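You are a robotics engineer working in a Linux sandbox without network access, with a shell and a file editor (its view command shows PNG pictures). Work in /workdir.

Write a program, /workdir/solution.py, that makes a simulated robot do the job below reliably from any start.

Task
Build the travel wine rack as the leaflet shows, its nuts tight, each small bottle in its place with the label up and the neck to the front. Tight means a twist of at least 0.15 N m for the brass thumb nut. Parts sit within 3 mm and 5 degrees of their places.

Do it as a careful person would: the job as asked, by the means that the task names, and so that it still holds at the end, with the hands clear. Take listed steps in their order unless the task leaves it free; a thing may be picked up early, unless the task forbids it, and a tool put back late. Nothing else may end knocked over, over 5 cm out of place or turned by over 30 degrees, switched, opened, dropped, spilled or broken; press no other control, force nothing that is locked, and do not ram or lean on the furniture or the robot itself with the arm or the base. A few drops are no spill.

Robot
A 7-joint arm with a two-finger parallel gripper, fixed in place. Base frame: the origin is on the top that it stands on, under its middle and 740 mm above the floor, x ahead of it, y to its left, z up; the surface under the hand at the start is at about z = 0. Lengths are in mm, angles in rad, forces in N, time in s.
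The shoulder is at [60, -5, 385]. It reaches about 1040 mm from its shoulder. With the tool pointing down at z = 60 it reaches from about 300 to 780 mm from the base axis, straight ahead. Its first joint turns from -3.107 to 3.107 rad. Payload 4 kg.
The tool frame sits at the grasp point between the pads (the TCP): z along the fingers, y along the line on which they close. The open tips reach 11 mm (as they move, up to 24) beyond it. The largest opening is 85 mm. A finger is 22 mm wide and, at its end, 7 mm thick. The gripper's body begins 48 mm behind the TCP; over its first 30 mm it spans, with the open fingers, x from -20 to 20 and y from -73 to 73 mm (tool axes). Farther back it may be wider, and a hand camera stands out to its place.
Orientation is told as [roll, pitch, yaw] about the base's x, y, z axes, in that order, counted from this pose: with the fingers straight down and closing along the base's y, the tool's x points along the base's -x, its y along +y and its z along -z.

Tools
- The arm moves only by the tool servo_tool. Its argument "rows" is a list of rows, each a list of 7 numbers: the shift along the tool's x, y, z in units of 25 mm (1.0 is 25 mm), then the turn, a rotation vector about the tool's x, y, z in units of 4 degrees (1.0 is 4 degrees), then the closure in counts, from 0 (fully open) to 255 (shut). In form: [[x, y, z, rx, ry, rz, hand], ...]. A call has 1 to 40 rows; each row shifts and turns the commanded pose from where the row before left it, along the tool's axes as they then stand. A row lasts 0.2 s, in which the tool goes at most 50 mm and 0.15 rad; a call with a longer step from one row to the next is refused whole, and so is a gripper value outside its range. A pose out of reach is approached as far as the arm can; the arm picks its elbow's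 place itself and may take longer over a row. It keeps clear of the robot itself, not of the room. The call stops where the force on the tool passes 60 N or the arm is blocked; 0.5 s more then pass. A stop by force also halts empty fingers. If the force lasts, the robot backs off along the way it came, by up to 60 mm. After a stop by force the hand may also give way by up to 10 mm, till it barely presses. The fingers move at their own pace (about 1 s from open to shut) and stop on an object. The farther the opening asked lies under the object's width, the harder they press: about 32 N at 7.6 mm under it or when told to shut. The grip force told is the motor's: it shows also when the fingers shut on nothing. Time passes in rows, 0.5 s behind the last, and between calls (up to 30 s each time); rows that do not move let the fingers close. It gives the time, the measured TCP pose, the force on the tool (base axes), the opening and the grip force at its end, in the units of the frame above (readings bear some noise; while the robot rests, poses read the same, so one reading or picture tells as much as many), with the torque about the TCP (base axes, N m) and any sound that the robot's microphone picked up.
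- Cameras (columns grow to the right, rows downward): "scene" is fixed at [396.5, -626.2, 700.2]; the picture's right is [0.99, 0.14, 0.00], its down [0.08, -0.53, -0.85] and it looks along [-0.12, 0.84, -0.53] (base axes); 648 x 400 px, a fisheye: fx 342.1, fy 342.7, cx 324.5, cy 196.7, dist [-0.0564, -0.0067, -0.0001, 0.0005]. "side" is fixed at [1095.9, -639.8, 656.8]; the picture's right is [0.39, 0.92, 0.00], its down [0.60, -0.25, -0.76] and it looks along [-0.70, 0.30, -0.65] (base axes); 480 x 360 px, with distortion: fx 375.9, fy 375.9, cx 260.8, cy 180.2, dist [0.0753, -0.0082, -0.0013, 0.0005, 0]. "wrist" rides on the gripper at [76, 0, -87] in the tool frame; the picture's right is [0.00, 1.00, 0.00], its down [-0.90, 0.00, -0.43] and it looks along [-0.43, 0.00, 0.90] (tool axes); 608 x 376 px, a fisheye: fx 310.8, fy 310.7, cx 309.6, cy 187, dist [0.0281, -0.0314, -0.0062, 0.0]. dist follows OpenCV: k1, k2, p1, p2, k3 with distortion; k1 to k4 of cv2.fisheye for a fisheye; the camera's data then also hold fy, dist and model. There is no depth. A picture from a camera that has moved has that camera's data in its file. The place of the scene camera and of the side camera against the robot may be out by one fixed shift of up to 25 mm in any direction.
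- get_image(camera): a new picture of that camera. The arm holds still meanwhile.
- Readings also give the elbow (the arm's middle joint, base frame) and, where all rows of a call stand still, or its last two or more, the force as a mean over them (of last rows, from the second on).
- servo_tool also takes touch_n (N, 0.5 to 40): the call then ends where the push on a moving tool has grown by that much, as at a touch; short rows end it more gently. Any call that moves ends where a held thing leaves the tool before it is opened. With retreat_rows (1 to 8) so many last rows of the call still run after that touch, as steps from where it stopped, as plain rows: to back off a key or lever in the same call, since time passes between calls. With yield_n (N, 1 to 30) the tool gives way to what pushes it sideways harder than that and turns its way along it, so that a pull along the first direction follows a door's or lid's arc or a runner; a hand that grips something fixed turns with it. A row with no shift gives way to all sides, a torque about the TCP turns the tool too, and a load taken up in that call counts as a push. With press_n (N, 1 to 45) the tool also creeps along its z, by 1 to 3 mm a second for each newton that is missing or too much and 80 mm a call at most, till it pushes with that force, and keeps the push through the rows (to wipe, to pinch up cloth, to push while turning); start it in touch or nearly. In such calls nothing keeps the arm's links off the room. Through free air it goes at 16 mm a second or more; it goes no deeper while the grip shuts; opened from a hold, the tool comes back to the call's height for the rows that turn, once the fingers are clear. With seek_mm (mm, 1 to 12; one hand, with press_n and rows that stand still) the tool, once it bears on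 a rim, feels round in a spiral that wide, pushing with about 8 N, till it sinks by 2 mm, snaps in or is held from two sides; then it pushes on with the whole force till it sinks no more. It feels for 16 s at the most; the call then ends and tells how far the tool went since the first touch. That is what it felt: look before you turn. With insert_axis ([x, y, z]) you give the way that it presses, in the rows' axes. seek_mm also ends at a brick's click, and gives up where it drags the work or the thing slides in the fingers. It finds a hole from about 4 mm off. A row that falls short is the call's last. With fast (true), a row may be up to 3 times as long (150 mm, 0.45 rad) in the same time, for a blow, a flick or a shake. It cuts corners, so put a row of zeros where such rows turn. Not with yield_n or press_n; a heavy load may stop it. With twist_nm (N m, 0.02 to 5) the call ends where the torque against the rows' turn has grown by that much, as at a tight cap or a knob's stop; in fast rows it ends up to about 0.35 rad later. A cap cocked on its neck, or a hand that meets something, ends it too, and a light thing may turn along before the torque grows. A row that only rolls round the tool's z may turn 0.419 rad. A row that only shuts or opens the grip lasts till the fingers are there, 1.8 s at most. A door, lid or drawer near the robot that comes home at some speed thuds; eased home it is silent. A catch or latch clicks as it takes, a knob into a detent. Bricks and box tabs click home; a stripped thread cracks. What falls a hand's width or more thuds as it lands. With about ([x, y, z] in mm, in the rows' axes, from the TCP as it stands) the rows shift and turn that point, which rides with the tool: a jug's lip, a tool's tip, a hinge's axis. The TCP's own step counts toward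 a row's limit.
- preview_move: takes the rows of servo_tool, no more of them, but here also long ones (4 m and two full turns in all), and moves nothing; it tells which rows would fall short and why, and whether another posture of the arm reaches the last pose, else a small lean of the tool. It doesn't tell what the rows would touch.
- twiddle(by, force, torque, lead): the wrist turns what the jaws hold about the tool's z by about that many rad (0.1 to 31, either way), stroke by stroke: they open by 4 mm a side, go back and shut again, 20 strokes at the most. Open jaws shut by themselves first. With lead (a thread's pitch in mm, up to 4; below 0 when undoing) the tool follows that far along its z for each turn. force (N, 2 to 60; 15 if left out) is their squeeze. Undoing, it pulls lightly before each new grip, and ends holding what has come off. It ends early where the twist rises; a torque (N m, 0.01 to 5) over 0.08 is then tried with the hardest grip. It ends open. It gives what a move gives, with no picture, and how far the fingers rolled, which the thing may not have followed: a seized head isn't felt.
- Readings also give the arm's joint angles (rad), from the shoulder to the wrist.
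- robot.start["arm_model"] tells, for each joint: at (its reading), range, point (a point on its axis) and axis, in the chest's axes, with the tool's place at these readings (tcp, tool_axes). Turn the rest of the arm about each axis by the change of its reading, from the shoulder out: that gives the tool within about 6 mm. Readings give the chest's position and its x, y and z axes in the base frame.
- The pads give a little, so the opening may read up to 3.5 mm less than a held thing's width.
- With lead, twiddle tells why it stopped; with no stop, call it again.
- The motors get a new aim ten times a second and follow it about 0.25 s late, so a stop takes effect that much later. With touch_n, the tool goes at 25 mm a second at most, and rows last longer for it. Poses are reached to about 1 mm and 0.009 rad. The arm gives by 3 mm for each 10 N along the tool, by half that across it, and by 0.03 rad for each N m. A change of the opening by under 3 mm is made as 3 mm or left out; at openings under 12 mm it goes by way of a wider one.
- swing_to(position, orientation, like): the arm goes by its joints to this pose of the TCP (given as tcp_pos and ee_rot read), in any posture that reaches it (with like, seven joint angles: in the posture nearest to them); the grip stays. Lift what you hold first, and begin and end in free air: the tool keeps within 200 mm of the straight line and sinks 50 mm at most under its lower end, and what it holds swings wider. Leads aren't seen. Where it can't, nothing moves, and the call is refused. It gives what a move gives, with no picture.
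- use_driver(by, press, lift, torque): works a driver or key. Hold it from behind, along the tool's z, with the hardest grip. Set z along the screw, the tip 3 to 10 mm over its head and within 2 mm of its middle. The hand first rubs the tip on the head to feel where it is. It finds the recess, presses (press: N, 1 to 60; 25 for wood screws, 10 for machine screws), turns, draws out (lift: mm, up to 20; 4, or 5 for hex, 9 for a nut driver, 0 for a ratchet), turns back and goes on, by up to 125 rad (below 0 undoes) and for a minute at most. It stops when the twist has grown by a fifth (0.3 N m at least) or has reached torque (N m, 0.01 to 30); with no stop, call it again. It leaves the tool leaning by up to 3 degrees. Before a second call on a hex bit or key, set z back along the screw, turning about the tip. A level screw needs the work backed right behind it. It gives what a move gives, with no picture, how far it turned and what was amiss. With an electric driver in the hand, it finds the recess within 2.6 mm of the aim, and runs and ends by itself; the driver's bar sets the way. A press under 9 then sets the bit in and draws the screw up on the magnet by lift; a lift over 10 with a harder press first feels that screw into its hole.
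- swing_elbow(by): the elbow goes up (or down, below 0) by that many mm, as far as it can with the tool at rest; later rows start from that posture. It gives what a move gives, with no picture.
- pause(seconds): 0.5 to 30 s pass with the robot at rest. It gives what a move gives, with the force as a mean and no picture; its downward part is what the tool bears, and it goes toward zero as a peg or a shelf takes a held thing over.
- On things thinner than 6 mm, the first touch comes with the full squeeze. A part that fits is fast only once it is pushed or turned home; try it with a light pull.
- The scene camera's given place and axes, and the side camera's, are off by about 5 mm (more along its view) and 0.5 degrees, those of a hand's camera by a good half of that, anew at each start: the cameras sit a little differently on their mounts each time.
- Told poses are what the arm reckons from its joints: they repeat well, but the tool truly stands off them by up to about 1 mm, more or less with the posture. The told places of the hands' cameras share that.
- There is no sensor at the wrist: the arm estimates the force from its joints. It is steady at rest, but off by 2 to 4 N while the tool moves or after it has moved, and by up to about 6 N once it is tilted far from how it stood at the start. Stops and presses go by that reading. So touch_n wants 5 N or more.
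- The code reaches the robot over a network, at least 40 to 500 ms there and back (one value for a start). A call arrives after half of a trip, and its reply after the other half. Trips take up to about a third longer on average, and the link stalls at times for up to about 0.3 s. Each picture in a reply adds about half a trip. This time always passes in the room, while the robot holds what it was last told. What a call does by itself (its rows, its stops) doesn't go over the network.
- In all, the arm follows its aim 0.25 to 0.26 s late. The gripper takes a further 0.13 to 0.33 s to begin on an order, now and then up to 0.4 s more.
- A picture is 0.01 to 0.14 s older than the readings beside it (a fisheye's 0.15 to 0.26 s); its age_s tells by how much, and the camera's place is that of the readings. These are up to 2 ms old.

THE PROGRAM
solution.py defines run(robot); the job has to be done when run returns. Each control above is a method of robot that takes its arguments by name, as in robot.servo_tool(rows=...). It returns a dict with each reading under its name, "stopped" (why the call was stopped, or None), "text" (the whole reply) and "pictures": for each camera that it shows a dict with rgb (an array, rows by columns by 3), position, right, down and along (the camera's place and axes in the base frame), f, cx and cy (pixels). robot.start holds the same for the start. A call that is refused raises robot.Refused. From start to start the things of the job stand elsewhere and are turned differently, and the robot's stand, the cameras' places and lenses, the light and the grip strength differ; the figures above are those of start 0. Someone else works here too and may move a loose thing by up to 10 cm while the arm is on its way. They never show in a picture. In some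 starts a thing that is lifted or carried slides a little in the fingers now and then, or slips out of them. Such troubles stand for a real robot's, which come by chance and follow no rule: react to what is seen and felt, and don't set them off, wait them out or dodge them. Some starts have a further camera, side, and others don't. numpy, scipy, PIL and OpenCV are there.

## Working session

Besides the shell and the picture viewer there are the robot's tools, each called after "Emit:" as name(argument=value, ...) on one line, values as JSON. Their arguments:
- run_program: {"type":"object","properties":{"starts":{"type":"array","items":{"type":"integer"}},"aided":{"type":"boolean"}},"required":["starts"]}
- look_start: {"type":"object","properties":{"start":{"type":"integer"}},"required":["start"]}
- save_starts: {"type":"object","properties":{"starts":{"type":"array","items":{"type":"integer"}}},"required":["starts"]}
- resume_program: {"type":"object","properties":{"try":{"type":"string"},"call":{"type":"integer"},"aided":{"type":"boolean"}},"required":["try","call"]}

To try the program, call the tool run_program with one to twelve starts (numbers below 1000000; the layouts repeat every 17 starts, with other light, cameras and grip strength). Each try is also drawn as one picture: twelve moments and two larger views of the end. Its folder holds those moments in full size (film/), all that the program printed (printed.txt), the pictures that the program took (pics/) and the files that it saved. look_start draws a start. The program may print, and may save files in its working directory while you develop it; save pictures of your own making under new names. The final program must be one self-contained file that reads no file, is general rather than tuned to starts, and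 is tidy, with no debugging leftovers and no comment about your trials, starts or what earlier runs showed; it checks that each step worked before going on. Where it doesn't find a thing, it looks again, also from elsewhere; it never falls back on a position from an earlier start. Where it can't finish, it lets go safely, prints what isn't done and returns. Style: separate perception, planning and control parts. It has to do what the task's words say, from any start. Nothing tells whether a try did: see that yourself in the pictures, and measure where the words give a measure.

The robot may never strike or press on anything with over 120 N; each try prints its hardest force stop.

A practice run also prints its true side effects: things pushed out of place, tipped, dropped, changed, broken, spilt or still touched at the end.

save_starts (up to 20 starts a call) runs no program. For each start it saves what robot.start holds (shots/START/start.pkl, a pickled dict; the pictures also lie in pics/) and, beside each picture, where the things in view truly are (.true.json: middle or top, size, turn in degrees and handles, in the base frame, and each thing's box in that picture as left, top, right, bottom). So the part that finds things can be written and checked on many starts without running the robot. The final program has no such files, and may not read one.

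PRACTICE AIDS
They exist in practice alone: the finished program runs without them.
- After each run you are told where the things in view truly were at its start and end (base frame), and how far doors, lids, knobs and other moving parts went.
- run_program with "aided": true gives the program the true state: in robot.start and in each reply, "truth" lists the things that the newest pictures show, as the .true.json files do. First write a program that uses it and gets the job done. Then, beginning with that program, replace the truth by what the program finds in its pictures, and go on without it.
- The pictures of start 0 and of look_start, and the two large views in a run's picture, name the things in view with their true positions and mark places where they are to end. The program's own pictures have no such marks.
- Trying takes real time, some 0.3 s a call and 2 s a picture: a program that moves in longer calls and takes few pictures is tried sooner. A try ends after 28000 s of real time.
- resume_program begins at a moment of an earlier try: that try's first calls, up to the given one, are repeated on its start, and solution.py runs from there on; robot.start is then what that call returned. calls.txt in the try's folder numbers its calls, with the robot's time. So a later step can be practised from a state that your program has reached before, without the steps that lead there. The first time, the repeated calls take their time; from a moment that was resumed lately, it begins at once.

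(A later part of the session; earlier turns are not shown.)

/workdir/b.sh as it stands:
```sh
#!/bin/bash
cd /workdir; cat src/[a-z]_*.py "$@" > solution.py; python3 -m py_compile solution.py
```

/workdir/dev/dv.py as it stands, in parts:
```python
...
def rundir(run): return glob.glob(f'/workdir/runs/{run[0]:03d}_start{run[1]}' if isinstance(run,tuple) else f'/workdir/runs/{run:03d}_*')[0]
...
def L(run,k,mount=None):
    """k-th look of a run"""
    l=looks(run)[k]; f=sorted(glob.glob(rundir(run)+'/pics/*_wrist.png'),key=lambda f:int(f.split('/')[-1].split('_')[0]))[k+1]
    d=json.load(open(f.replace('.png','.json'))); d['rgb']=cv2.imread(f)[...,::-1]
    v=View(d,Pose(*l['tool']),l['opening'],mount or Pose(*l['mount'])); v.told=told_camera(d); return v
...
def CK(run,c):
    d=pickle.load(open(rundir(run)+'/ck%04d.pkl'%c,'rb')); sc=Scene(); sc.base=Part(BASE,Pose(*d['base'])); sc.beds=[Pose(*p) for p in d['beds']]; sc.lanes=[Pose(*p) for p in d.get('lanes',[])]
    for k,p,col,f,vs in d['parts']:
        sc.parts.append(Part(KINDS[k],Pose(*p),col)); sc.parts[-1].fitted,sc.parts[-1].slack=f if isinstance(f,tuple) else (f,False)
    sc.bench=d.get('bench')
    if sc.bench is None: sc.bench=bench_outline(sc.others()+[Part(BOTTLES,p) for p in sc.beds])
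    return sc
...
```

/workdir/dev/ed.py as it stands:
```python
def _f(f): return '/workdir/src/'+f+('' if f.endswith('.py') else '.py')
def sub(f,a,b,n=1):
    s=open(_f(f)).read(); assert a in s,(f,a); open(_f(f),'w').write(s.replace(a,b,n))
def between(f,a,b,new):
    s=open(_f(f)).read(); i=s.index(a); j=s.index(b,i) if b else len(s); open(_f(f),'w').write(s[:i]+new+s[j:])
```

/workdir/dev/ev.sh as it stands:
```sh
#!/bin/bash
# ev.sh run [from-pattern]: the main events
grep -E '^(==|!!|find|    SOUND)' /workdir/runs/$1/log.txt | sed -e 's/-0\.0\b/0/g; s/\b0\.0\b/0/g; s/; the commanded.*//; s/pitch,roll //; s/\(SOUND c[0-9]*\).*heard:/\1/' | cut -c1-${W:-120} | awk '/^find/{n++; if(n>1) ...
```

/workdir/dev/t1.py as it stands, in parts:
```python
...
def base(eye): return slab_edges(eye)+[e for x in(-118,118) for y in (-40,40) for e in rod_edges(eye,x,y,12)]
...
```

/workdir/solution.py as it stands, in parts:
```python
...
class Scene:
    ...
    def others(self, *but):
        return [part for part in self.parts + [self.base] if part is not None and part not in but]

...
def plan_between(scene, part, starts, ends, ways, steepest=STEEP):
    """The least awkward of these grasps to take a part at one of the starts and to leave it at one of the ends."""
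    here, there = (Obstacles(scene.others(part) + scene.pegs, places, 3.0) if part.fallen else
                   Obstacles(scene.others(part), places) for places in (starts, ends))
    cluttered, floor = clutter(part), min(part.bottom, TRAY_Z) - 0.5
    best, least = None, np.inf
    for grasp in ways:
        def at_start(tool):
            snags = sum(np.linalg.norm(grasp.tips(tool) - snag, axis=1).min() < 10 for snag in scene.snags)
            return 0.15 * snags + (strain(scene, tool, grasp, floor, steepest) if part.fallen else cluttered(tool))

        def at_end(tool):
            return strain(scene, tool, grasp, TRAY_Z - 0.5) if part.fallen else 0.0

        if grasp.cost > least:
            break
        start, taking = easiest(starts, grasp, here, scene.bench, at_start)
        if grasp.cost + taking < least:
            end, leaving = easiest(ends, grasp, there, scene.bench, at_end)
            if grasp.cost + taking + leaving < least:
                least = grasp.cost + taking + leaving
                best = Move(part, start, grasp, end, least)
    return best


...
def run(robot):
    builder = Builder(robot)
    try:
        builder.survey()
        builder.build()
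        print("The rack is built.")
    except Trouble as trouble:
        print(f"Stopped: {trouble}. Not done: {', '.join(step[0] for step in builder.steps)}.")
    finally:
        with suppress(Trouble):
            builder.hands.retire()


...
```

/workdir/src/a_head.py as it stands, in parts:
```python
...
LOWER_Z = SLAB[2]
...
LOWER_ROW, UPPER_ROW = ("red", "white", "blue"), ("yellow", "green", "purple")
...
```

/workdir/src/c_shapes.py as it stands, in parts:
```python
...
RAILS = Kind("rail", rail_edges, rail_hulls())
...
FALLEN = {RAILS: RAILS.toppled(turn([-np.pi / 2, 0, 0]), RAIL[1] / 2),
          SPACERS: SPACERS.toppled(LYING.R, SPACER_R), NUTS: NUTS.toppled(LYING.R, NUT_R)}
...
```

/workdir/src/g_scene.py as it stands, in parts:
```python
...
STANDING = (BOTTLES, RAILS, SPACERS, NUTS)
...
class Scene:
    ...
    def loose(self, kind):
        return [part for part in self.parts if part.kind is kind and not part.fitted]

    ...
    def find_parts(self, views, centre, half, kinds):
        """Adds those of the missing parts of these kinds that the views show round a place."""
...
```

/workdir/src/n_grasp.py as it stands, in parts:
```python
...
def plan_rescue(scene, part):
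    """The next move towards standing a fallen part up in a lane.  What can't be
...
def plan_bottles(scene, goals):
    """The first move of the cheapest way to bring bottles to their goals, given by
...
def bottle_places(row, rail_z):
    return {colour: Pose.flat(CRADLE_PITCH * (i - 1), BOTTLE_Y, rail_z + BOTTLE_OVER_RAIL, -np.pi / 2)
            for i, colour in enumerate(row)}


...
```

View /workdir/v/m.png

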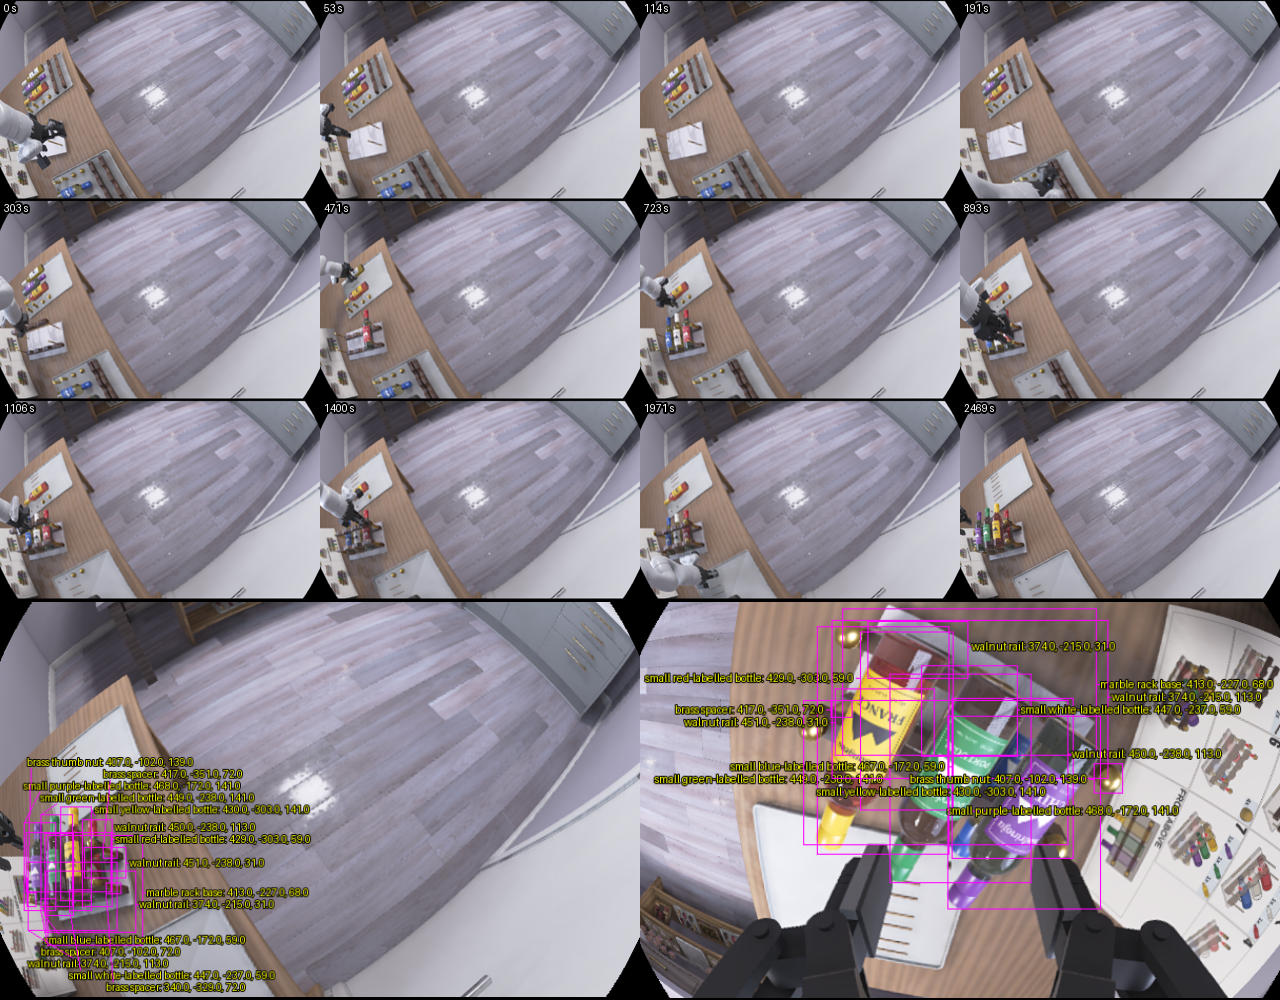

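```bash
cd /workdir && for s in 219 220; do d=$(ls -d runs/*_start$s | head -1); echo $d; tail -3 $d/printed.txt; tail -2 $d/calls.txt | cut -c1-200; dev/ev.sh $(basename $d) | tail -12; tail -3 $d/log.txt | cut -c1-160; ls -la --time-style=full-iso $d/log.txt $d/film.png 2>&1 | cut -c30-; done; ls -la --time-style=full-iso runs/029_*/log.txt | cut -c30-
```

```text
runs/029_start219
Trying again: stopped in row 5: the held thing left the tool; the commanded pose is now the measured one.
521 983.8 s servo_tool
522 988.9 s get_image
== TAKE purple bottle [809.0 -273.3 29.5 0 0 -90.1] to [255.5 -149.5 29.9 0 0.1 -122.5] [-5.9 12.0] c232
== TAKE white bottle [882.3 -270.5 29.5 0 0 90.0] to [-213.0 177.0 29.7 0 0.1 -124.3] [10.7 -27.0] c262
== TAKE white bottle [734.7 -270.6 29.5 0 0 90.0] to [0 -37.0 58.5 0 0 -90.0] [0 -3.0] c289
== INSPECT c317
== TAKE spacer [668.8 -202.2 5.0 0 0 165.0] to [-118.0 -40.0 46.0 0 0 -15.0] [0 0] c330
== TAKE spacer [668.8 -252.1 5.0 0 0 165.0] to [-118.0 40.0 46.0 0 0 -15.0] [0 0] c358
== TAKE spacer [228.9 -247.8 5.0 0 0 120.0] to [118.0 -40.0 46.0 0 0 -90.0] [0 0] c383
== TAKE spacer [227.2 -197.8 5.0 0 0 135.0] to [118.0 40.0 46.0 0 0 -90.0] [0 0] c417
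== INSPECT c443
== TAKE rail [780.9 -408.7 5.0 0 0 0.1] to [0 40.0 98.0 0 0 0] [24.0 0] c455
!! MISHAP c487 stopped in row 5: the held thing left the tool
find L112 [491 -274 179] missing rail rail | 
find L116 [780 -409 5] missing rail | 
find L120 [706 -372 5] missing rail | 
    swing_elbow  c520 t965 [449.2 -230.6 300.1] e [0.0 0.0 0.0 0.0 0.0 0.0] F [1.1 -2.8 0.3] T [0.45 -0.03 0.07] w 85.1 g0 el6 J [-0.00 2.69] 2.69 
097 1970-01-01 00:00:00.000000000 +0000 runs/029_start219/film.png
604 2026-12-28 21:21:22.880194898 +0000 runs/029_start219/log.txt
runs/029_start220
Trying again: stopped in row 4: the held thing left the tool; the commanded pose is now the measured one.
588 1158.4 s servo_tool
589 1158.7 s get_image
== TAKE white bottle [832.3 -270.5 29.5 0 0 90.1] to [0 -37.0 58.5 0 0 -90.0] [11.4 -18.0] c216
== TAKE blue bottle [143.1 -284.0 29.5 0 0 -87.0] to [68.0 -37.0 58.5 0 0 -90.0] [0 0] c245
== INSPECT c277
== TAKE spacer [618.6 -202.1 5.0 0 0 165.0] to [-118.0 -40.0 46.0 0 0 -165.0] [0 0] c287
== TAKE spacer [618.6 -252.2 5.0 0 0 150.0] to [-118.0 40.0 46.0 0 0 -165.0] [0 0] c322
== TAKE spacer [207.5 -259.4 5.0 0 0 120.0] to [118.0 -40.0 46.0 0 0 -165.0] [0 0] c351
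== TAKE spacer [205.0 -209.2 5.0 0 0 120.0] to [118.0 40.0 46.0 0 0 -165.0] [0 0] c381
== INSPECT c409
== TAKE rail [730.8 -409.3 5.0 0 0 0] to [0 40.0 98.0 0 0 180.0] [15.0 0] c420
== TAKE rail [730.9 -463.4 5.0 0 0 0.1] to [0 -40.0 98.0 0 0 180.0] [24.0 0] c452
!! MISHAP c483 stopped in row 4: the held thing left the tool
find L106 [368 -258 192] missing rail | 
    swing_elbow  c562 t1095 [433.2 -351.9 300.0] e [0.0 0.0 0.0 0.0 0.0 0.0] F [-1.9 -0.7 -1.9] T [-0.07 -0.44 0.00] w 85.2 g0 el35 J [-0.21 2.60] 2.70 
find L134 [375 -123 46] missing rail | 
    swing_elbow  c577 t1135 [211.6 -335.9 301.0] e [0.0 0.0 0.0 0.0 0.0 0.0] F [-1.1 1.4 -1.7] T [-0.19 0.00 -0.21] w 85.2 g0 el38 J [0.48 -2.53] -2.70 
101 1970-01-01 00:00:00.000000000 +0000 runs/029_start220/film.png
677 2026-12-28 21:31:53.124221481 +0000 runs/029_start220/log.txt
2 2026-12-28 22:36:57.020386141 +0000 runs/029_start214/log.txt
7 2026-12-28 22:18:28.544339387 +0000 runs/029_start215/log.txt
4 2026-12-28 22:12:01.984323083 +0000 runs/029_start216/log.txt
8 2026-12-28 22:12:27.128324143 +0000 runs/029_start217/log.txt
8 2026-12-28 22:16:25.416334194 +0000 runs/029_start218/log.txt
4 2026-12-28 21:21:22.880194898 +0000 runs/029_start219/log.txt
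7 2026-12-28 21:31:53.124221481 +0000 runs/029_start220/log.txt
5 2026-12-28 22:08:37.356314452 +0000 runs/029_start221/log.txt
4 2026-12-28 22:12:02.596323109 +0000 runs/029_start222/log.txt
0 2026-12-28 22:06:21.260308712 +0000 runs/029_start223/log.txt
4 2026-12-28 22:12:21.520323907 +0000 runs/029_start224/log.txt
7 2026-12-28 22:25:03.772356057 +0000 runs/029_start225/log.txt
```

```bash
cd /workdir && OMP_NUM_THREADS=1 python3 - <<'E'
exec(open('/workdir/dev/dv.py').read())
import resource
mem=lambda:'%.0f MB'%(resource.getrusage(resource.RUSAGE_SELF).ru_maxrss/1024)
print('loaded',mem())
R=(29,220); vs=[L(R,i) for i in range(128,134)]
sc=CK(R,452); print(mem())
sc.parts=[p for p in sc.parts if p.fitted]
t=time.time(); sc.find_parts(vs,np.array([375,-123,46.]),320,(*STANDING,*FALLEN.values())); print([str(p) for p in sc.loose(RAILS)+[p for p in sc.parts if p.fallen]],time.time()-t,mem())
R=(31,229); sc=CK(R,1091); p=[p for p in sc.parts if p.fallen][0]; t=time.time(); m=plan_rescue(sc,p); print(m and m.goal.p,time.time()-t,mem())
R=(35,239); sc=CK(R,int(sorted(glob.glob(rundir(R)+'/ck*.pkl'))[0][-8:-4])); t=time.time(); m=plan_bottles(sc,{k:sc.base.pose@v for k,v in bottle_places(LOWER_ROW,LOWER_Z).items()}); print(time.time()-t,mem())
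E
diff <(sed -n '/^class Ground/,/^def tilted/p' /tmp/src_029/f_find.py) <(sed -n '/^class Ground/,/^def tilted/p' src/f_find.py) | head -60; diff <(sed -n '/^def search_outline/,$p' /tmp/src_029/d_fit.py) <(sed -n '/^def search_outline/,$p' src/d_fit.py)
```

```text
loaded 85 MB
123 MB
[] 31.775619983673096 244 MB
[ 650.51 -463.84   15.5 ] 59.24030137062073 244 MB
3.093660831451416 244 MB
9c9
<         self.layout = lru_cache(None)(self._layout)
---
>         self.level, self.layouts = None, []
15c15,16
<         return pixels, seen * np.maximum(sight[..., 2] / np.linalg.norm(sight, axis=2) - 0.35, 0) ** 2
---
>         weight = seen * np.maximum(sight[..., 2] / np.linalg.norm(sight, axis=2) - 0.35, 0) ** 2
>         return pixels.astype(np.float32), weight.astype(np.float32)
18a20,21
>         if z != self.level:
>             self.level, self.layouts = z, [self._layout(view, z) for view in self.views]
20,21c23
<         for view in self.views:
<             pixels, weight = self.layout(view, z)
---
>         for view, (pixels, weight) in zip(self.views, self.layouts):
53c55,56
<         return [(top[cell], Pose.flat(*self.xy[self.rim + cell[0], self.rim + cell[1]], 0, turn_at[cell])) for cell in cells]
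---
>         xy = self.xy[self.rim:, self.rim:]
>         return [(top[cell], Pose.flat(*xy[cell], 0, turn_at[cell])) for cell in cells]
118c121,122
<             return [pose @ Pose.flat(0, 0, 0, yaw) @ tilted(degrees, 17) for score, pose in self.brass((11,), 6) if score > 0.6
---
>             return [pose @ Pose.flat(0, 0, 0, yaw) @ tilted(degrees, 17)
>                     for score, pose in self.brass((11,), 6) if score > 0.6
20d19
< 
```

```bash
cd /workdir && cat > /tmp/e.py <<'E'
exec(open('/workdir/dev/ed.py').read())
sub('s_job','except Trouble as trouble:','except (Trouble, ValueError) as trouble:')
sub('n_grasp','to take a part at one of the starts and to leave it at one of the ends.','to bring a part from one of some poses to one of some others.')
E
python3 /tmp/e.py; ./b.sh; cp -r src /tmp/src_final; cp solution.py /tmp/solution_final.py; grep -n 'open(\|import \|print(\|truth\|pickle\|json' solution.py; grep -n -i '#.*\(start\|run\|trial\|tries\|try \)\|""".*\(start\|trial\|earlier\)' solution.py; awk 'length>120' solution.py | wc -l; tail -16 solution.py; python3 -c "import solution; print(solution.run)"
```

```text
6:from contextlib import suppress
7:from functools import lru_cache
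8:from heapq import heappop, heappush
9:from itertools import combinations, groupby, islice, product, takewhile
11:import cv2
12:import numpy as np
13:from scipy import ndimage
14:from scipy.spatial import ConvexHull
15:from scipy.spatial.transform import Rotation
2203:                    print(f"Trying again: {mishap}.")
2283:        print("The rack is built.")
2285:        print(f"Stopped: {trouble}. Not done: {', '.join(step[0] for step in builder.steps)}.")
149:        """Which of the lines from start to these ends come within the margin."""
976:# The wrist is the centre of the last joints, behind the TCP; the arm's length runs from the shoulder to it.
1041:    """Poses from start to goal, swung round the arm's column and never through
1802:# The shifts and the turn by which each try at the rods is aimed off.
0
            on_rack = hands.settle(move.part, move.place)
        if (scene.missing() or not on_rack) and not scene.loose(ON_END):
            hands.review(lost_at + [move.start.p] if move else [])


def run(robot):
    builder = Builder(robot)
    try:
        builder.survey()
        builder.build()
        print("The rack is built.")
    except (Trouble, ValueError) as trouble:
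        print(f"Stopped: {trouble}. Not done: {', '.join(step[0] for step in builder.steps)}.")
    finally:
        with suppress(Trouble):
            builder.hands.retire()
<function run at 0x7f5fe20d9760>
```

Emit:
run_program(starts=[250,251,252,253,254,255,256,257,258,259,260,261], aided=false)

```text
start 250: the program ran to its end; ended at 2324 s after 918 calls; force stops 0; side effects: none; picture: runs/036_start250/film.png
truly, at the start (base frame, mm): marble rack base middle [416.0, -272.0, 68.0], turned 99.0 degrees; small green-labelled bottle middle [-1.0, -274.0, 30.0], turned 180.0 degrees; small red-labelled bottle middle [73.0, -270.0, 30.0], turned 0.0 degrees; small blue-labelled bottle middle [147.0, -274.0, 30.0], turned 180.0 degrees; walnut rail middle [101.0, -409.0, 20.0], turned 0.0 degrees; brass spacer middle [213.0, -202.0, 31.0], turned 0.0 degrees; walnut rail middle [101.0, -463.0, 20.0], turned 0.0 degrees; brass spacer middle [213.0, -252.0, 31.0], turned 0.0 degrees; small white-labelled bottle middle [833.0, -270.0, 30.0], turned 0.0 degrees; small purple-labelled bottle middle [759.0, -274.0, 30.0], turned 180.0 degrees; small yellow-labelled bottle middle [685.0, -270.0, 30.0], turned 0.0 degrees; walnut rail middle [731.0, -409.0, 20.0], turned 0.0 degrees; brass spacer middle [619.0, -202.0, 31.0], turned 0.0 degrees; walnut rail middle [731.0, -463.0, 20.0], turned 0.0 degrees; brass spacer middle [619.0, -252.0, 31.0], turned 0.0 degrees; brass thumb nut middle [213.0, -302.0, 16.0], turned 0.0 degrees
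truly, at the end (base frame, mm): marble rack base middle [416.0, -272.0, 68.0], turned 99.0 degrees; small green-labelled bottle middle [452.0, -266.0, 141.0], turned -81.0 degrees; small red-labelled bottle middle [464.0, -334.0, 59.0], turned -81.0 degrees; small blue-labelled bottle middle [442.0, -199.0, 59.0], turned -81.0 degrees; walnut rail middle [455.0, -266.0, 31.0], turned -81.0 degrees; brass spacer middle [357.0, -162.0, 72.0], turned -3.0 degrees; walnut rail middle [375.0, -279.0, 31.0], turned -81.0 degrees; brass spacer middle [435.0, -150.0, 72.0], turned -3.0 degrees; small white-labelled bottle middle [453.0, -266.0, 59.0], turned -81.0 degrees; small purple-labelled bottle middle [440.0, -199.0, 141.0], turned -80.0 degrees; small yellow-labelled bottle middle [464.0, -333.0, 141.0], turned -81.0 degrees; walnut rail middle [375.0, -278.0, 113.0], turned 99.0 degrees; brass spacer middle [474.0, -383.0, 72.0], turned -47.0 degrees; walnut rail middle [454.0, -265.0, 113.0], turned 99.0 degrees; brass spacer middle [395.0, -396.0, 72.0], turned -39.0 degrees; brass thumb nut middle [357.0, -162.0, 139.0], turned -115.0 degrees
The rack is built.

start 251: the program ran to its end; ended at 2480 s after 932 calls; force stops 0; side effects: none; picture: runs/036_start251/film.png
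truly, at the start (base frame, mm): marble rack base middle [376.0, -167.0, 68.0], turned 83.0 degrees; small green-labelled bottle middle [-2.0, -242.0, 30.0], turned -177.0 degrees; small red-labelled bottle middle [72.0, -234.0, 30.0], turned 3.0 degrees; small blue-labelled bottle middle [146.0, -234.0, 30.0], turned -177.0 degrees; walnut rail middle [107.0, -371.0, 20.0], turned 3.0 degrees; brass spacer middle [208.0, -159.0, 31.0], turned 3.0 degrees; walnut rail middle [110.0, -425.0, 20.0], turned 3.0 degrees; brass spacer middle [211.0, -209.0, 31.0], turned 3.0 degrees; small white-labelled bottle middle [833.0, -220.0, 30.0], turned 0.0 degrees; small purple-labelled bottle middle [759.0, -224.0, 30.0], turned -180.0 degrees; small yellow-labelled bottle middle [685.0, -220.0, 30.0], turned 0.0 degrees; walnut rail middle [731.0, -359.0, 20.0], turned 0.0 degrees; brass spacer middle [619.0, -152.0, 31.0], turned 0.0 degrees; walnut rail middle [731.0, -413.0, 20.0], turned 0.0 degrees; brass spacer middle [619.0, -202.0, 31.0], turned 0.0 degrees; brass thumb nut middle [214.0, -259.0, 16.0], turned 3.0 degrees
truly, at the end (base frame, mm): marble rack base middle [375.0, -167.0, 68.0], turned 83.0 degrees; small green-labelled bottle middle [413.0, -171.0, 141.0], turned -97.0 degrees; small red-labelled bottle middle [405.0, -239.0, 59.0], turned -97.0 degrees; small blue-labelled bottle middle [422.0, -104.0, 59.0], turned -97.0 degrees; walnut rail middle [415.0, -172.0, 31.0], turned -97.0 degrees; brass spacer middle [351.0, -45.0, 72.0], turned 41.0 degrees; walnut rail middle [336.0, -162.0, 31.0], turned -97.0 degrees; brass spacer middle [430.0, -55.0, 72.0], turned 60.0 degrees; small white-labelled bottle middle [413.0, -171.0, 59.0], turned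 -97.0 degrees; small purple-labelled bottle middle [421.0, -104.0, 141.0], turned -97.0 degrees; small yellow-labelled bottle middle [405.0, -239.0, 141.0], turned -97.0 degrees; walnut rail middle [335.0, -162.0, 113.0], turned 83.0 degrees; brass spacer middle [399.0, -289.0, 72.0], turned -59.0 degrees; walnut rail middle [414.0, -171.0, 113.0], turned 83.0 degrees; brass spacer middle [321.0, -279.0, 72.0], turned -59.0 degrees; brass thumb nut middle [350.0, -45.0, 139.0], turned 65.0 degrees
The rack is built.

start 252: the program ran to its end; ended at 2566 s after 1043 calls; force stops 0; side effects: none; picture: runs/036_start252/film.png
truly, at the start (base frame, mm): marble rack base middle [452.0, -214.0, 68.0], turned -74.0 degrees; small green-labelled bottle middle [27.0, -258.0, 30.0], turned 172.0 degrees; small red-labelled bottle middle [101.0, -265.0, 30.0], turned -8.0 degrees; small blue-labelled bottle middle [173.0, -279.0, 30.0], turned 172.0 degrees; walnut rail middle [108.0, -406.0, 20.0], turned -8.0 degrees; brass spacer middle [249.0, -218.0, 31.0], turned -8.0 degrees; walnut rail middle [100.0, -460.0, 20.0], turned -8.0 degrees; brass spacer middle [242.0, -267.0, 31.0], turned -8.0 degrees; small white-labelled bottle middle [883.0, -270.0, 30.0], turned 0.0 degrees; small purple-labelled bottle middle [809.0, -274.0, 30.0], turned 180.0 degrees; small yellow-labelled bottle middle [735.0, -270.0, 30.0], turned 0.0 degrees; walnut rail middle [781.0, -409.0, 20.0], turned 0.0 degrees; brass spacer middle [669.0, -202.0, 31.0], turned 0.0 degrees; walnut rail middle [781.0, -463.0, 20.0], turned 0.0 degrees; brass spacer middle [669.0, -252.0, 31.0], turned 0.0 degrees; brass thumb nut middle [234.0, -317.0, 16.0], turned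 -8.0 degrees
truly, at the end (base frame, mm): marble rack base middle [448.0, -213.0, 68.0], turned -72.0 degrees; small green-labelled bottle middle [412.0, -224.0, 141.0], turned 107.0 degrees; small red-labelled bottle middle [391.0, -161.0, 59.0], turned 108.0 degrees; small blue-labelled bottle middle [433.0, -290.0, 59.0], turned 108.0 degrees; walnut rail middle [410.0, -226.0, 31.0], turned -72.0 degrees; brass spacer middle [523.0, -312.0, 72.0], turned -22.0 degrees; walnut rail middle [486.0, -201.0, 31.0], turned -72.0 degrees; brass spacer middle [447.0, -337.0, 72.0], turned -4.0 degrees; small white-labelled bottle middle [413.0, -225.0, 59.0], turned 108.0 degrees; small purple-labelled bottle middle [434.0, -288.0, 141.0], turned 107.0 degrees; small yellow-labelled bottle middle [391.0, -159.0, 141.0], turned 107.0 degrees; walnut rail middle [486.0, -201.0, 113.0], turned 108.0 degrees; brass spacer middle [373.0, -113.0, 72.0], turned -35.0 degrees; walnut rail middle [410.0, -225.0, 113.0], turned 108.0 degrees; brass spacer middle [449.0, -88.0, 72.0], turned -33.0 degrees; brass thumb nut middle [523.0, -313.0, 139.0], turned -94.0 degrees
Trying again: the nut does not go onto the rods.
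The rack is built.

start 253: the program ran to its end; ended at 2647 s after 1069 calls; force stops 0; side effects: none; picture: runs/036_start253/film.png
truly, at the start (base frame, mm): marble rack base middle [458.0, -245.0, 68.0], turned -146.0 degrees; small green-labelled bottle middle [16.0, -277.0, 30.0], turned -178.0 degrees; small red-labelled bottle middle [90.0, -271.0, 30.0], turned 2.0 degrees; small blue-labelled bottle middle [164.0, -272.0, 30.0], turned -178.0 degrees; walnut rail middle [122.0, -409.0, 20.0], turned 2.0 degrees; brass spacer middle [227.0, -198.0, 31.0], turned 2.0 degrees; walnut rail middle [124.0, -463.0, 20.0], turned 2.0 degrees; brass spacer middle [229.0, -248.0, 31.0], turned 2.0 degrees; small white-labelled bottle middle [883.0, -270.0, 30.0], turned 0.0 degrees; small purple-labelled bottle middle [809.0, -274.0, 30.0], turned 180.0 degrees; small yellow-labelled bottle middle [735.0, -270.0, 30.0], turned 0.0 degrees; walnut rail middle [781.0, -409.0, 20.0], turned 0.0 degrees; brass spacer middle [669.0, -202.0, 31.0], turned 0.0 degrees; walnut rail middle [781.0, -463.0, 20.0], turned 0.0 degrees; brass spacer middle [669.0, -252.0, 31.0], turned 0.0 degrees; brass thumb nut middle [231.0, -298.0, 16.0], turned 2.0 degrees
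truly, at the end (base frame, mm): marble rack base middle [459.0, -245.0, 68.0], turned -146.0 degrees; small green-labelled bottle middle [439.0, -215.0, 141.0], turned 34.0 degrees; small red-labelled bottle middle [495.0, -177.0, 59.0], turned 34.0 degrees; small blue-labelled bottle middle [383.0, -253.0, 59.0], turned 34.0 degrees; walnut rail middle [437.0, -212.0, 31.0], turned 34.0 degrees; brass spacer middle [384.0, -345.0, 72.0], turned -8.0 degrees; walnut rail middle [481.0, -278.0, 31.0], turned 34.0 degrees; brass spacer middle [339.0, -279.0, 72.0], turned 13.0 degrees; small white-labelled bottle middle [439.0, -216.0, 59.0], turned 34.0 degrees; small purple-labelled bottle middle [382.0, -252.0, 141.0], turned 34.0 degrees; small yellow-labelled bottle middle [494.0, -176.0, 141.0], turned 34.0 degrees; walnut rail middle [481.0, -278.0, 113.0], turned -146.0 degrees; brass spacer middle [534.0, -147.0, 72.0], turned 43.0 degrees; walnut rail middle [437.0, -212.0, 113.0], turned 34.0 degrees; brass spacer middle [579.0, -212.0, 72.0], turned 41.0 degrees; brass thumb nut middle [384.0, -345.0, 139.0], turned 42.0 degrees
Trying again: a part is not in its place.
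Trying again: a part is not in its place.
The rack is built.

start 254: the program ran to its end; ended at 2149 s after 884 calls; force stops 0; side effects: none; picture: runs/036_start254/film.png
truly, at the start (base frame, mm): marble rack base middle [405.0, -237.0, 68.0], turned -75.0 degrees; small green-labelled bottle middle [-5.0, -293.0, 30.0], turned -177.0 degrees; small red-labelled bottle middle [69.0, -285.0, 30.0], turned 3.0 degrees; small blue-labelled bottle middle [143.0, -285.0, 30.0], turned -177.0 degrees; walnut rail middle [104.0, -422.0, 20.0], turned 3.0 degrees; brass spacer middle [205.0, -210.0, 31.0], turned 3.0 degrees; walnut rail middle [107.0, -476.0, 20.0], turned 3.0 degrees; brass spacer middle [208.0, -260.0, 31.0], turned 3.0 degrees; small white-labelled bottle middle [833.0, -270.0, 30.0], turned 0.0 degrees; small purple-labelled bottle middle [759.0, -274.0, 30.0], turned 180.0 degrees; small yellow-labelled bottle middle [685.0, -270.0, 30.0], turned 0.0 degrees; walnut rail middle [731.0, -409.0, 20.0], turned 0.0 degrees; brass spacer middle [619.0, -202.0, 31.0], turned 0.0 degrees; walnut rail middle [731.0, -463.0, 20.0], turned 0.0 degrees; brass spacer middle [619.0, -252.0, 31.0], turned 0.0 degrees; brass thumb nut middle [210.0, -310.0, 16.0], turned 3.0 degrees
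truly, at the end (base frame, mm): marble rack base middle [405.0, -237.0, 68.0], turned -75.0 degrees; small green-labelled bottle middle [369.0, -247.0, 141.0], turned 105.0 degrees; small red-labelled bottle middle [350.0, -182.0, 59.0], turned 105.0 degrees; small blue-labelled bottle middle [386.0, -313.0, 59.0], turned 105.0 degrees; walnut rail middle [367.0, -248.0, 31.0], turned -75.0 degrees; brass spacer middle [474.0, -341.0, 72.0], turned 8.0 degrees; walnut rail middle [444.0, -226.0, 31.0], turned -75.0 degrees; brass spacer middle [398.0, -362.0, 72.0], turned 6.0 degrees; small white-labelled bottle middle [371.0, -247.0, 59.0], turned 105.0 degrees; small purple-labelled bottle middle [387.0, -313.0, 141.0], turned 105.0 degrees; small yellow-labelled bottle middle [352.0, -181.0, 141.0], turned 105.0 degrees; walnut rail middle [444.0, -227.0, 113.0], turned 105.0 degrees; brass spacer middle [336.0, -134.0, 72.0], turned -38.0 degrees; walnut rail middle [366.0, -248.0, 113.0], turned 105.0 degrees; brass spacer middle [413.0, -113.0, 72.0], turned -38.0 degrees; brass thumb nut middle [475.0, -341.0, 139.0], turned -99.0 degrees
Trying again: the nut is not where it was.
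The rack is built.

start 255: the program ran to its end; ended at 2222 s after 892 calls; force stops 0; side effects: none; picture: runs/036_start255/film.png
truly, at the start (base frame, mm): marble rack base middle [358.0, -259.0, 68.0], turned -151.0 degrees; small green-labelled bottle middle [-63.0, -290.0, 30.0], turned -179.0 degrees; small red-labelled bottle middle [11.0, -285.0, 30.0], turned 1.0 degrees; small blue-labelled bottle middle [85.0, -288.0, 30.0], turned -179.0 degrees; walnut rail middle [41.0, -424.0, 20.0], turned 1.0 degrees; brass spacer middle [151.0, -216.0, 31.0], turned 1.0 degrees; walnut rail middle [42.0, -478.0, 20.0], turned 1.0 degrees; brass spacer middle [151.0, -266.0, 31.0], turned 1.0 degrees; small white-labelled bottle middle [783.0, -270.0, 30.0], turned 0.0 degrees; small purple-labelled bottle middle [709.0, -274.0, 30.0], turned -180.0 degrees; small yellow-labelled bottle middle [635.0, -270.0, 30.0], turned 0.0 degrees; walnut rail middle [681.0, -409.0, 20.0], turned 0.0 degrees; brass spacer middle [569.0, -202.0, 31.0], turned 0.0 degrees; walnut rail middle [681.0, -463.0, 20.0], turned 0.0 degrees; brass spacer middle [569.0, -252.0, 31.0], turned 0.0 degrees; brass thumb nut middle [152.0, -316.0, 16.0], turned 1.0 degrees
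truly, at the end (base frame, mm): marble rack base middle [358.0, -259.0, 68.0], turned -151.0 degrees; small green-labelled bottle middle [340.0, -228.0, 141.0], turned 29.0 degrees; small red-labelled bottle middle [400.0, -193.0, 59.0], turned 28.0 degrees; small blue-labelled bottle middle [281.0, -259.0, 59.0], turned 28.0 degrees; walnut rail middle [339.0, -224.0, 31.0], turned -151.0 degrees; brass spacer middle [274.0, -351.0, 72.0], turned 6.0 degrees; walnut rail middle [377.0, -295.0, 31.0], turned -151.0 degrees; brass spacer middle [236.0, -282.0, 72.0], turned 5.0 degrees; small white-labelled bottle middle [341.0, -228.0, 59.0], turned 28.0 degrees; small purple-labelled bottle middle [281.0, -260.0, 141.0], turned 28.0 degrees; small yellow-labelled bottle middle [400.0, -194.0, 141.0], turned 29.0 degrees; walnut rail middle [377.0, -295.0, 113.0], turned -151.0 degrees; brass spacer middle [481.0, -238.0, 72.0], turned 38.0 degrees; walnut rail middle [338.0, -224.0, 113.0], turned -151.0 degrees; brass spacer middle [443.0, -168.0, 72.0], turned 36.0 degrees; brass thumb nut middle [274.0, -351.0, 139.0], turned 40.0 degrees
The rack is built.

start 256: the program ran to its end; ended at 2242 s after 885 calls; force stops 0; side effects: none; picture: runs/036_start256/film.png
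truly, at the start (base frame, mm): marble rack base middle [413.0, -226.0, 68.0], turned 74.0 degrees; small green-labelled bottle middle [-15.0, -271.0, 30.0], turned 177.0 degrees; small red-labelled bottle middle [60.0, -271.0, 30.0], turned -3.0 degrees; small blue-labelled bottle middle [133.0, -280.0, 30.0], turned 177.0 degrees; walnut rail middle [79.0, -412.0, 20.0], turned -3.0 degrees; brass spacer middle [203.0, -212.0, 31.0], turned -3.0 degrees; walnut rail middle [76.0, -466.0, 20.0], turned -3.0 degrees; brass spacer middle [200.0, -262.0, 31.0], turned -3.0 degrees; small white-labelled bottle middle [833.0, -270.0, 30.0], turned 0.0 degrees; small purple-labelled bottle middle [759.0, -274.0, 30.0], turned 180.0 degrees; small yellow-labelled bottle middle [685.0, -270.0, 30.0], turned 0.0 degrees; walnut rail middle [731.0, -409.0, 20.0], turned 0.0 degrees; brass spacer middle [619.0, -202.0, 31.0], turned 0.0 degrees; walnut rail middle [731.0, -463.0, 20.0], turned 0.0 degrees; brass spacer middle [619.0, -252.0, 31.0], turned 0.0 degrees; brass thumb nut middle [197.0, -312.0, 16.0], turned -3.0 degrees
truly, at the end (base frame, mm): marble rack base middle [413.0, -226.0, 68.0], turned 74.0 degrees; small green-labelled bottle middle [449.0, -236.0, 141.0], turned -106.0 degrees; small red-labelled bottle middle [430.0, -302.0, 59.0], turned -106.0 degrees; small blue-labelled bottle middle [468.0, -171.0, 59.0], turned -106.0 degrees; walnut rail middle [451.0, -237.0, 31.0], turned -106.0 degrees; brass spacer middle [407.0, -101.0, 72.0], turned 42.0 degrees; walnut rail middle [374.0, -215.0, 31.0], turned -106.0 degrees; brass spacer middle [484.0, -124.0, 72.0], turned 43.0 degrees; small white-labelled bottle middle [449.0, -237.0,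 59.0], turned -106.0 degrees; small purple-labelled bottle middle [467.0, -171.0, 141.0], turned -106.0 degrees; small yellow-labelled bottle middle [430.0, -302.0, 141.0], turned -106.0 degrees; walnut rail middle [374.0, -215.0, 113.0], turned 74.0 degrees; brass spacer middle [418.0, -351.0, 72.0], turned -72.0 degrees; walnut rail middle [451.0, -237.0, 113.0], turned 74.0 degrees; brass spacer middle [341.0, -329.0, 72.0], turned -65.0 degrees; brass thumb nut middle [407.0, -102.0, 139.0], turned 67.0 degrees
Trying again: the nut is not where it was.
The rack is built.

start 257: the program ran to its end; ended at 2252 s after 905 calls; force stops 0; side effects: none; picture: runs/036_start257/film.png
truly, at the start (base frame, mm): marble rack base middle [428.0, -220.0, 68.0], turned 88.0 degrees; small green-labelled bottle middle [-83.0, -279.0, 30.0], turned 178.0 degrees; small red-labelled bottle middle [-8.0, -277.0, 30.0], turned -2.0 degrees; small blue-labelled bottle middle [65.0, -283.0, 30.0], turned 178.0 degrees; walnut rail middle [16.0, -417.0, 20.0], turned -2.0 degrees; brass spacer middle [133.0, -213.0, 31.0], turned -2.0 degrees; walnut rail middle [14.0, -471.0, 20.0], turned -2.0 degrees; brass spacer middle [132.0, -263.0, 31.0], turned -2.0 degrees; small white-labelled bottle middle [783.0, -270.0, 30.0], turned 0.0 degrees; small purple-labelled bottle middle [709.0, -274.0, 30.0], turned 180.0 degrees; small yellow-labelled bottle middle [635.0, -270.0, 30.0], turned 0.0 degrees; walnut rail middle [681.0, -409.0, 20.0], turned 0.0 degrees; brass spacer middle [569.0, -202.0, 31.0], turned 0.0 degrees; walnut rail middle [681.0, -463.0, 20.0], turned 0.0 degrees; brass spacer middle [569.0, -252.0, 31.0], turned 0.0 degrees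; brass thumb nut middle [131.0, -313.0, 16.0], turned -2.0 degrees
truly, at the end (base frame, mm): marble rack base middle [426.0, -219.0, 68.0], turned 87.0 degrees; small green-labelled bottle middle [464.0, -221.0, 141.0], turned -92.0 degrees; small red-labelled bottle middle [459.0, -289.0, 59.0], turned -93.0 degrees; small blue-labelled bottle middle [467.0, -153.0, 59.0], turned -93.0 degrees; walnut rail middle [466.0, -221.0, 31.0], turned 87.0 degrees; brass spacer middle [391.0, -100.0, 72.0], turned 65.0 degrees; walnut rail middle [386.0, -217.0, 31.0], turned 87.0 degrees; brass spacer middle [471.0, -104.0, 72.0], turned 66.0 degrees; small white-labelled bottle middle [464.0, -221.0, 59.0], turned -93.0 degrees; small purple-labelled bottle middle [467.0, -153.0, 141.0], turned -92.0 degrees; small yellow-labelled bottle middle [462.0, -289.0, 141.0], turned -92.0 degrees; walnut rail middle [386.0, -218.0, 113.0], turned 87.0 degrees; brass spacer middle [380.0, -335.0, 72.0], turned -124.0 degrees; walnut rail middle [466.0, -221.0, 113.0], turned 87.0 degrees; brass spacer middle [460.0, -340.0, 72.0], turned -12.0 degrees; brass thumb nut middle [391.0, -100.0, 139.0], turned 62.0 degrees
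Trying again: the nut has slipped.
The rack is built.

start 258: the program ran to its end; ended at 2864 s after 1098 calls; force stops 0; side effects: none; picture: runs/036_start258/film.png
truly, at the start (base frame, mm): marble rack base middle [462.0, -195.0, 68.0], turned 4.0 degrees; small green-labelled bottle middle [35.0, -290.0, 30.0], turned -175.0 degrees; small red-labelled bottle middle [108.0, -279.0, 30.0], turned 5.0 degrees; small blue-labelled bottle middle [183.0, -276.0, 30.0], turned -175.0 degrees; walnut rail middle [150.0, -415.0, 20.0], turned 5.0 degrees; brass spacer middle [241.0, -198.0, 31.0], turned 5.0 degrees; walnut rail middle [155.0, -468.0, 20.0], turned 5.0 degrees; brass spacer middle [246.0, -248.0, 31.0], turned 5.0 degrees; small white-labelled bottle middle [886.0, -265.0, 30.0], turned 0.0 degrees; small purple-labelled bottle middle [812.0, -269.0, 30.0], turned 180.0 degrees; small yellow-labelled bottle middle [738.0, -264.0, 30.0], turned 0.0 degrees; walnut rail middle [783.0, -404.0, 20.0], turned 0.0 degrees; brass spacer middle [672.0, -196.0, 31.0], turned 0.0 degrees; walnut rail middle [783.0, -458.0, 20.0], turned 0.0 degrees; brass spacer middle [672.0, -246.0, 31.0], turned 0.0 degrees; brass thumb nut middle [251.0, -297.0, 16.0], turned 5.0 degrees
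truly, at the end (base frame, mm): marble rack base middle [462.0, -194.0, 68.0], turned 4.0 degrees; small green-labelled bottle middle [465.0, -232.0, 141.0], turned -175.0 degrees; small red-labelled bottle middle [397.0, -236.0, 59.0], turned -175.0 degrees; small blue-labelled bottle middle [533.0, -226.0, 59.0], turned -175.0 degrees; walnut rail middle [465.0, -234.0, 31.0], turned 4.0 degrees; brass spacer middle [577.0, -145.0, 72.0], turned 56.0 degrees; walnut rail middle [458.0, -154.0, 31.0], turned 4.0 degrees; brass spacer middle [583.0, -225.0, 72.0], turned 56.0 degrees; small white-labelled bottle middle [465.0, -231.0, 59.0], turned -175.0 degrees; small purple-labelled bottle middle [533.0, -226.0, 141.0], turned -175.0 degrees; small yellow-labelled bottle middle [397.0, -237.0, 141.0], turned -175.0 degrees; walnut rail middle [459.0, -154.0, 113.0], turned -176.0 degrees; brass spacer middle [347.0, -242.0, 72.0], turned 13.0 degrees; walnut rail middle [465.0, -234.0, 113.0], turned -176.0 degrees; brass spacer middle [341.0, -163.0, 72.0], turned 13.0 degrees; brass thumb nut middle [583.0, -225.0, 139.0], turned 147.0 degrees
Trying again: stopped in row 4: the held thing left the tool; the commanded pose is now the measured one.
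Trying again: stopped in row 4: the held thing left the tool; the commanded pose is now the measured one.
Trying again: stopped in row 3: the held thing left the tool; the commanded pose is now the measured one.
The rack is built.

start 259: the program ran to its end; ended at 3051 s after 1589 calls; force stops 0; side effects: none; picture: runs/036_start259/film.png
truly, at the start (base frame, mm): marble rack base middle [353.0, 113.0, 68.0], turned 45.0 degrees; small green-labelled bottle middle [118.0, -278.0, 30.0], turned -132.0 degrees; small red-labelled bottle middle [165.0, -221.0, 30.0], turned 48.0 degrees; small blue-labelled bottle middle [218.0, -169.0, 30.0], turned -132.0 degrees; walnut rail middle [286.0, -294.0, 20.0], turned 48.0 degrees; brass spacer middle [209.0, -72.0, 31.0], turned 48.0 degrees; walnut rail middle [326.0, -331.0, 20.0], turned 48.0 degrees; brass spacer middle [246.0, -106.0, 31.0], turned 48.0 degrees; small white-labelled bottle middle [709.0, 328.0, 30.0], turned 45.0 degrees; small purple-labelled bottle middle [660.0, 272.0, 30.0], turned -135.0 degrees; small yellow-labelled bottle middle [604.0, 223.0, 30.0], turned 45.0 degrees; walnut rail middle [735.0, 157.0, 20.0], turned 45.0 degrees; brass spacer middle [510.0, 224.0, 31.0], turned 45.0 degrees; walnut rail middle [774.0, 119.0, 20.0], turned 45.0 degrees; brass spacer middle [545.0, 189.0, 31.0], turned 45.0 degrees; brass thumb nut middle [283.0, -139.0, 16.0], turned 48.0 degrees
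truly, at the end (base frame, mm): marble rack base middle [352.0, 114.0, 68.0], turned 45.0 degrees; small green-labelled bottle middle [377.0, 89.0, 141.0], turned -135.0 degrees; small red-labelled bottle middle [329.0, 42.0, 59.0], turned -135.0 degrees; small blue-labelled bottle middle [426.0, 137.0, 59.0], turned -135.0 degrees; walnut rail middle [380.0, 86.0, 113.0], turned -135.0 degrees; brass spacer middle [407.0, 226.0, 72.0], turned 99.0 degrees; walnut rail middle [324.0, 142.0, 113.0], turned -135.0 degrees; brass spacer middle [463.0, 170.0, 72.0], turned 98.0 degrees; small white-labelled bottle middle [378.0, 90.0, 59.0], turned -135.0 degrees; small purple-labelled bottle middle [425.0, 138.0, 141.0], turned -135.0 degrees; small yellow-labelled bottle middle [330.0, 40.0, 141.0], turned -135.0 degrees; walnut rail middle [324.0, 142.0, 31.0], turned 45.0 degrees; brass spacer middle [297.0, 3.0, 72.0], turned 39.0 degrees; walnut rail middle [381.0, 86.0, 31.0], turned -135.0 degrees; brass spacer middle [241.0, 59.0, 72.0], turned 38.0 degrees; brass thumb nut middle [407.0, 226.0, 139.0], turned -174.0 degrees
Trying again: stopped in row 5: the held thing left the tool; the commanded pose is now the measured one.
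Trying again: a part is not in its place.
Trying again: the spacer does not go onto the rods.
The rack is built.

start 260: the program ran to its end; ended at 2419 s after 935 calls; force stops 0; side effects: none; picture: runs/036_start260/film.png
truly, at the start (base frame, mm): marble rack base middle [456.0, -217.0, 68.0], turned -28.0 degrees; small green-labelled bottle middle [26.0, -287.0, 30.0], turned 180.0 degrees; small red-labelled bottle middle [100.0, -284.0, 30.0], turned 0.0 degrees; small blue-labelled bottle middle [174.0, -288.0, 30.0], turned 180.0 degrees; walnut rail middle [127.0, -423.0, 20.0], turned 0.0 degrees; brass spacer middle [241.0, -217.0, 31.0], turned 0.0 degrees; walnut rail middle [127.0, -477.0, 20.0], turned 0.0 degrees; brass spacer middle [240.0, -267.0, 31.0], turned 0.0 degrees; small white-labelled bottle middle [883.0, -270.0, 30.0], turned 0.0 degrees; small purple-labelled bottle middle [809.0, -274.0, 30.0], turned 180.0 degrees; small yellow-labelled bottle middle [735.0, -270.0, 30.0], turned 0.0 degrees; walnut rail middle [781.0, -409.0, 20.0], turned 0.0 degrees; brass spacer middle [669.0, -202.0, 31.0], turned 0.0 degrees; walnut rail middle [781.0, -463.0, 20.0], turned 0.0 degrees; brass spacer middle [669.0, -252.0, 31.0], turned 0.0 degrees; brass thumb nut middle [240.0, -317.0, 16.0], turned 0.0 degrees
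truly, at the end (base frame, mm): marble rack base middle [456.0, -216.0, 68.0], turned -28.0 degrees; small green-labelled bottle middle [439.0, -250.0, 141.0], turned 152.0 degrees; small red-labelled bottle middle [379.0, -217.0, 59.0], turned 152.0 degrees; small blue-labelled bottle middle [499.0, -281.0, 59.0], turned 152.0 degrees; walnut rail middle [438.0, -251.0, 31.0], turned -28.0 degrees; brass spacer middle [580.0, -237.0, 72.0], turned 26.0 degrees; walnut rail middle [475.0, -180.0, 31.0], turned -28.0 degrees; brass spacer middle [542.0, -307.0, 72.0], turned 25.0 degrees; small white-labelled bottle middle [439.0, -248.0, 59.0], turned 152.0 degrees; small purple-labelled bottle middle [499.0, -281.0, 141.0], turned 152.0 degrees; small yellow-labelled bottle middle [379.0, -216.0, 141.0], turned 152.0 degrees; walnut rail middle [476.0, -181.0, 113.0], turned -28.0 degrees; brass spacer middle [334.0, -196.0, 72.0], turned -20.0 degrees; walnut rail middle [438.0, -251.0, 113.0], turned -28.0 degrees; brass spacer middle [372.0, -125.0, 72.0], turned 9.0 degrees; brass thumb nut middle [579.0, -236.0, 139.0], turned -53.0 degrees
The rack is built.

start 261: the program ran to its end; ended at 2376 s after 956 calls; force stops 0; side effects: none; picture: runs/036_start261/film.png
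truly, at the start (base frame, mm): marble rack base middle [382.0, -220.0, 68.0], turned -75.0 degrees; small green-labelled bottle middle [-19.0, -265.0, 30.0], turned 173.0 degrees; small red-labelled bottle middle [55.0, -270.0, 30.0], turned -7.0 degrees; small blue-labelled bottle middle [128.0, -283.0, 30.0], turned 173.0 degrees; walnut rail middle [66.0, -412.0, 20.0], turned -7.0 degrees; brass spacer middle [203.0, -220.0, 31.0], turned -7.0 degrees; walnut rail middle [59.0, -465.0, 20.0], turned -7.0 degrees; brass spacer middle [196.0, -270.0, 31.0], turned -7.0 degrees; small white-labelled bottle middle [833.0, -270.0, 30.0], turned 0.0 degrees; small purple-labelled bottle middle [759.0, -274.0, 30.0], turned 180.0 degrees; small yellow-labelled bottle middle [685.0, -270.0, 30.0], turned 0.0 degrees; walnut rail middle [731.0, -409.0, 20.0], turned 0.0 degrees; brass spacer middle [619.0, -202.0, 31.0], turned 0.0 degrees; walnut rail middle [731.0, -463.0, 20.0], turned 0.0 degrees; brass spacer middle [619.0, -252.0, 31.0], turned 0.0 degrees; brass thumb nut middle [190.0, -320.0, 16.0], turned -7.0 degrees
truly, at the end (base frame, mm): marble rack base middle [382.0, -220.0, 68.0], turned -74.0 degrees; small green-labelled bottle middle [346.0, -229.0, 141.0], turned 106.0 degrees; small red-labelled bottle middle [329.0, -164.0, 59.0], turned 106.0 degrees; small blue-labelled bottle middle [364.0, -295.0, 59.0], turned 106.0 degrees; walnut rail middle [344.0, -230.0, 31.0], turned -74.0 degrees; brass spacer middle [453.0, -323.0, 72.0], turned 22.0 degrees; walnut rail middle [421.0, -208.0, 31.0], turned -74.0 degrees; brass spacer middle [376.0, -344.0, 72.0], turned -4.0 degrees; small white-labelled bottle middle [348.0, -229.0, 59.0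], turned 105.0 degrees; small purple-labelled bottle middle [365.0, -295.0, 141.0], turned 106.0 degrees; small yellow-labelled bottle middle [330.0, -163.0, 141.0], turned 106.0 degrees; walnut rail middle [421.0, -208.0, 113.0], turned 106.0 degrees; brass spacer middle [313.0, -116.0, 72.0], turned -38.0 degrees; walnut rail middle [344.0, -230.0, 113.0], turned 106.0 degrees; brass spacer middle [390.0, -95.0, 72.0], turned -36.0 degrees; brass thumb nut middle [453.0, -322.0, 139.0], turned -105.0 degrees
Trying again: the nut is not where it was.
The rack is built.
```

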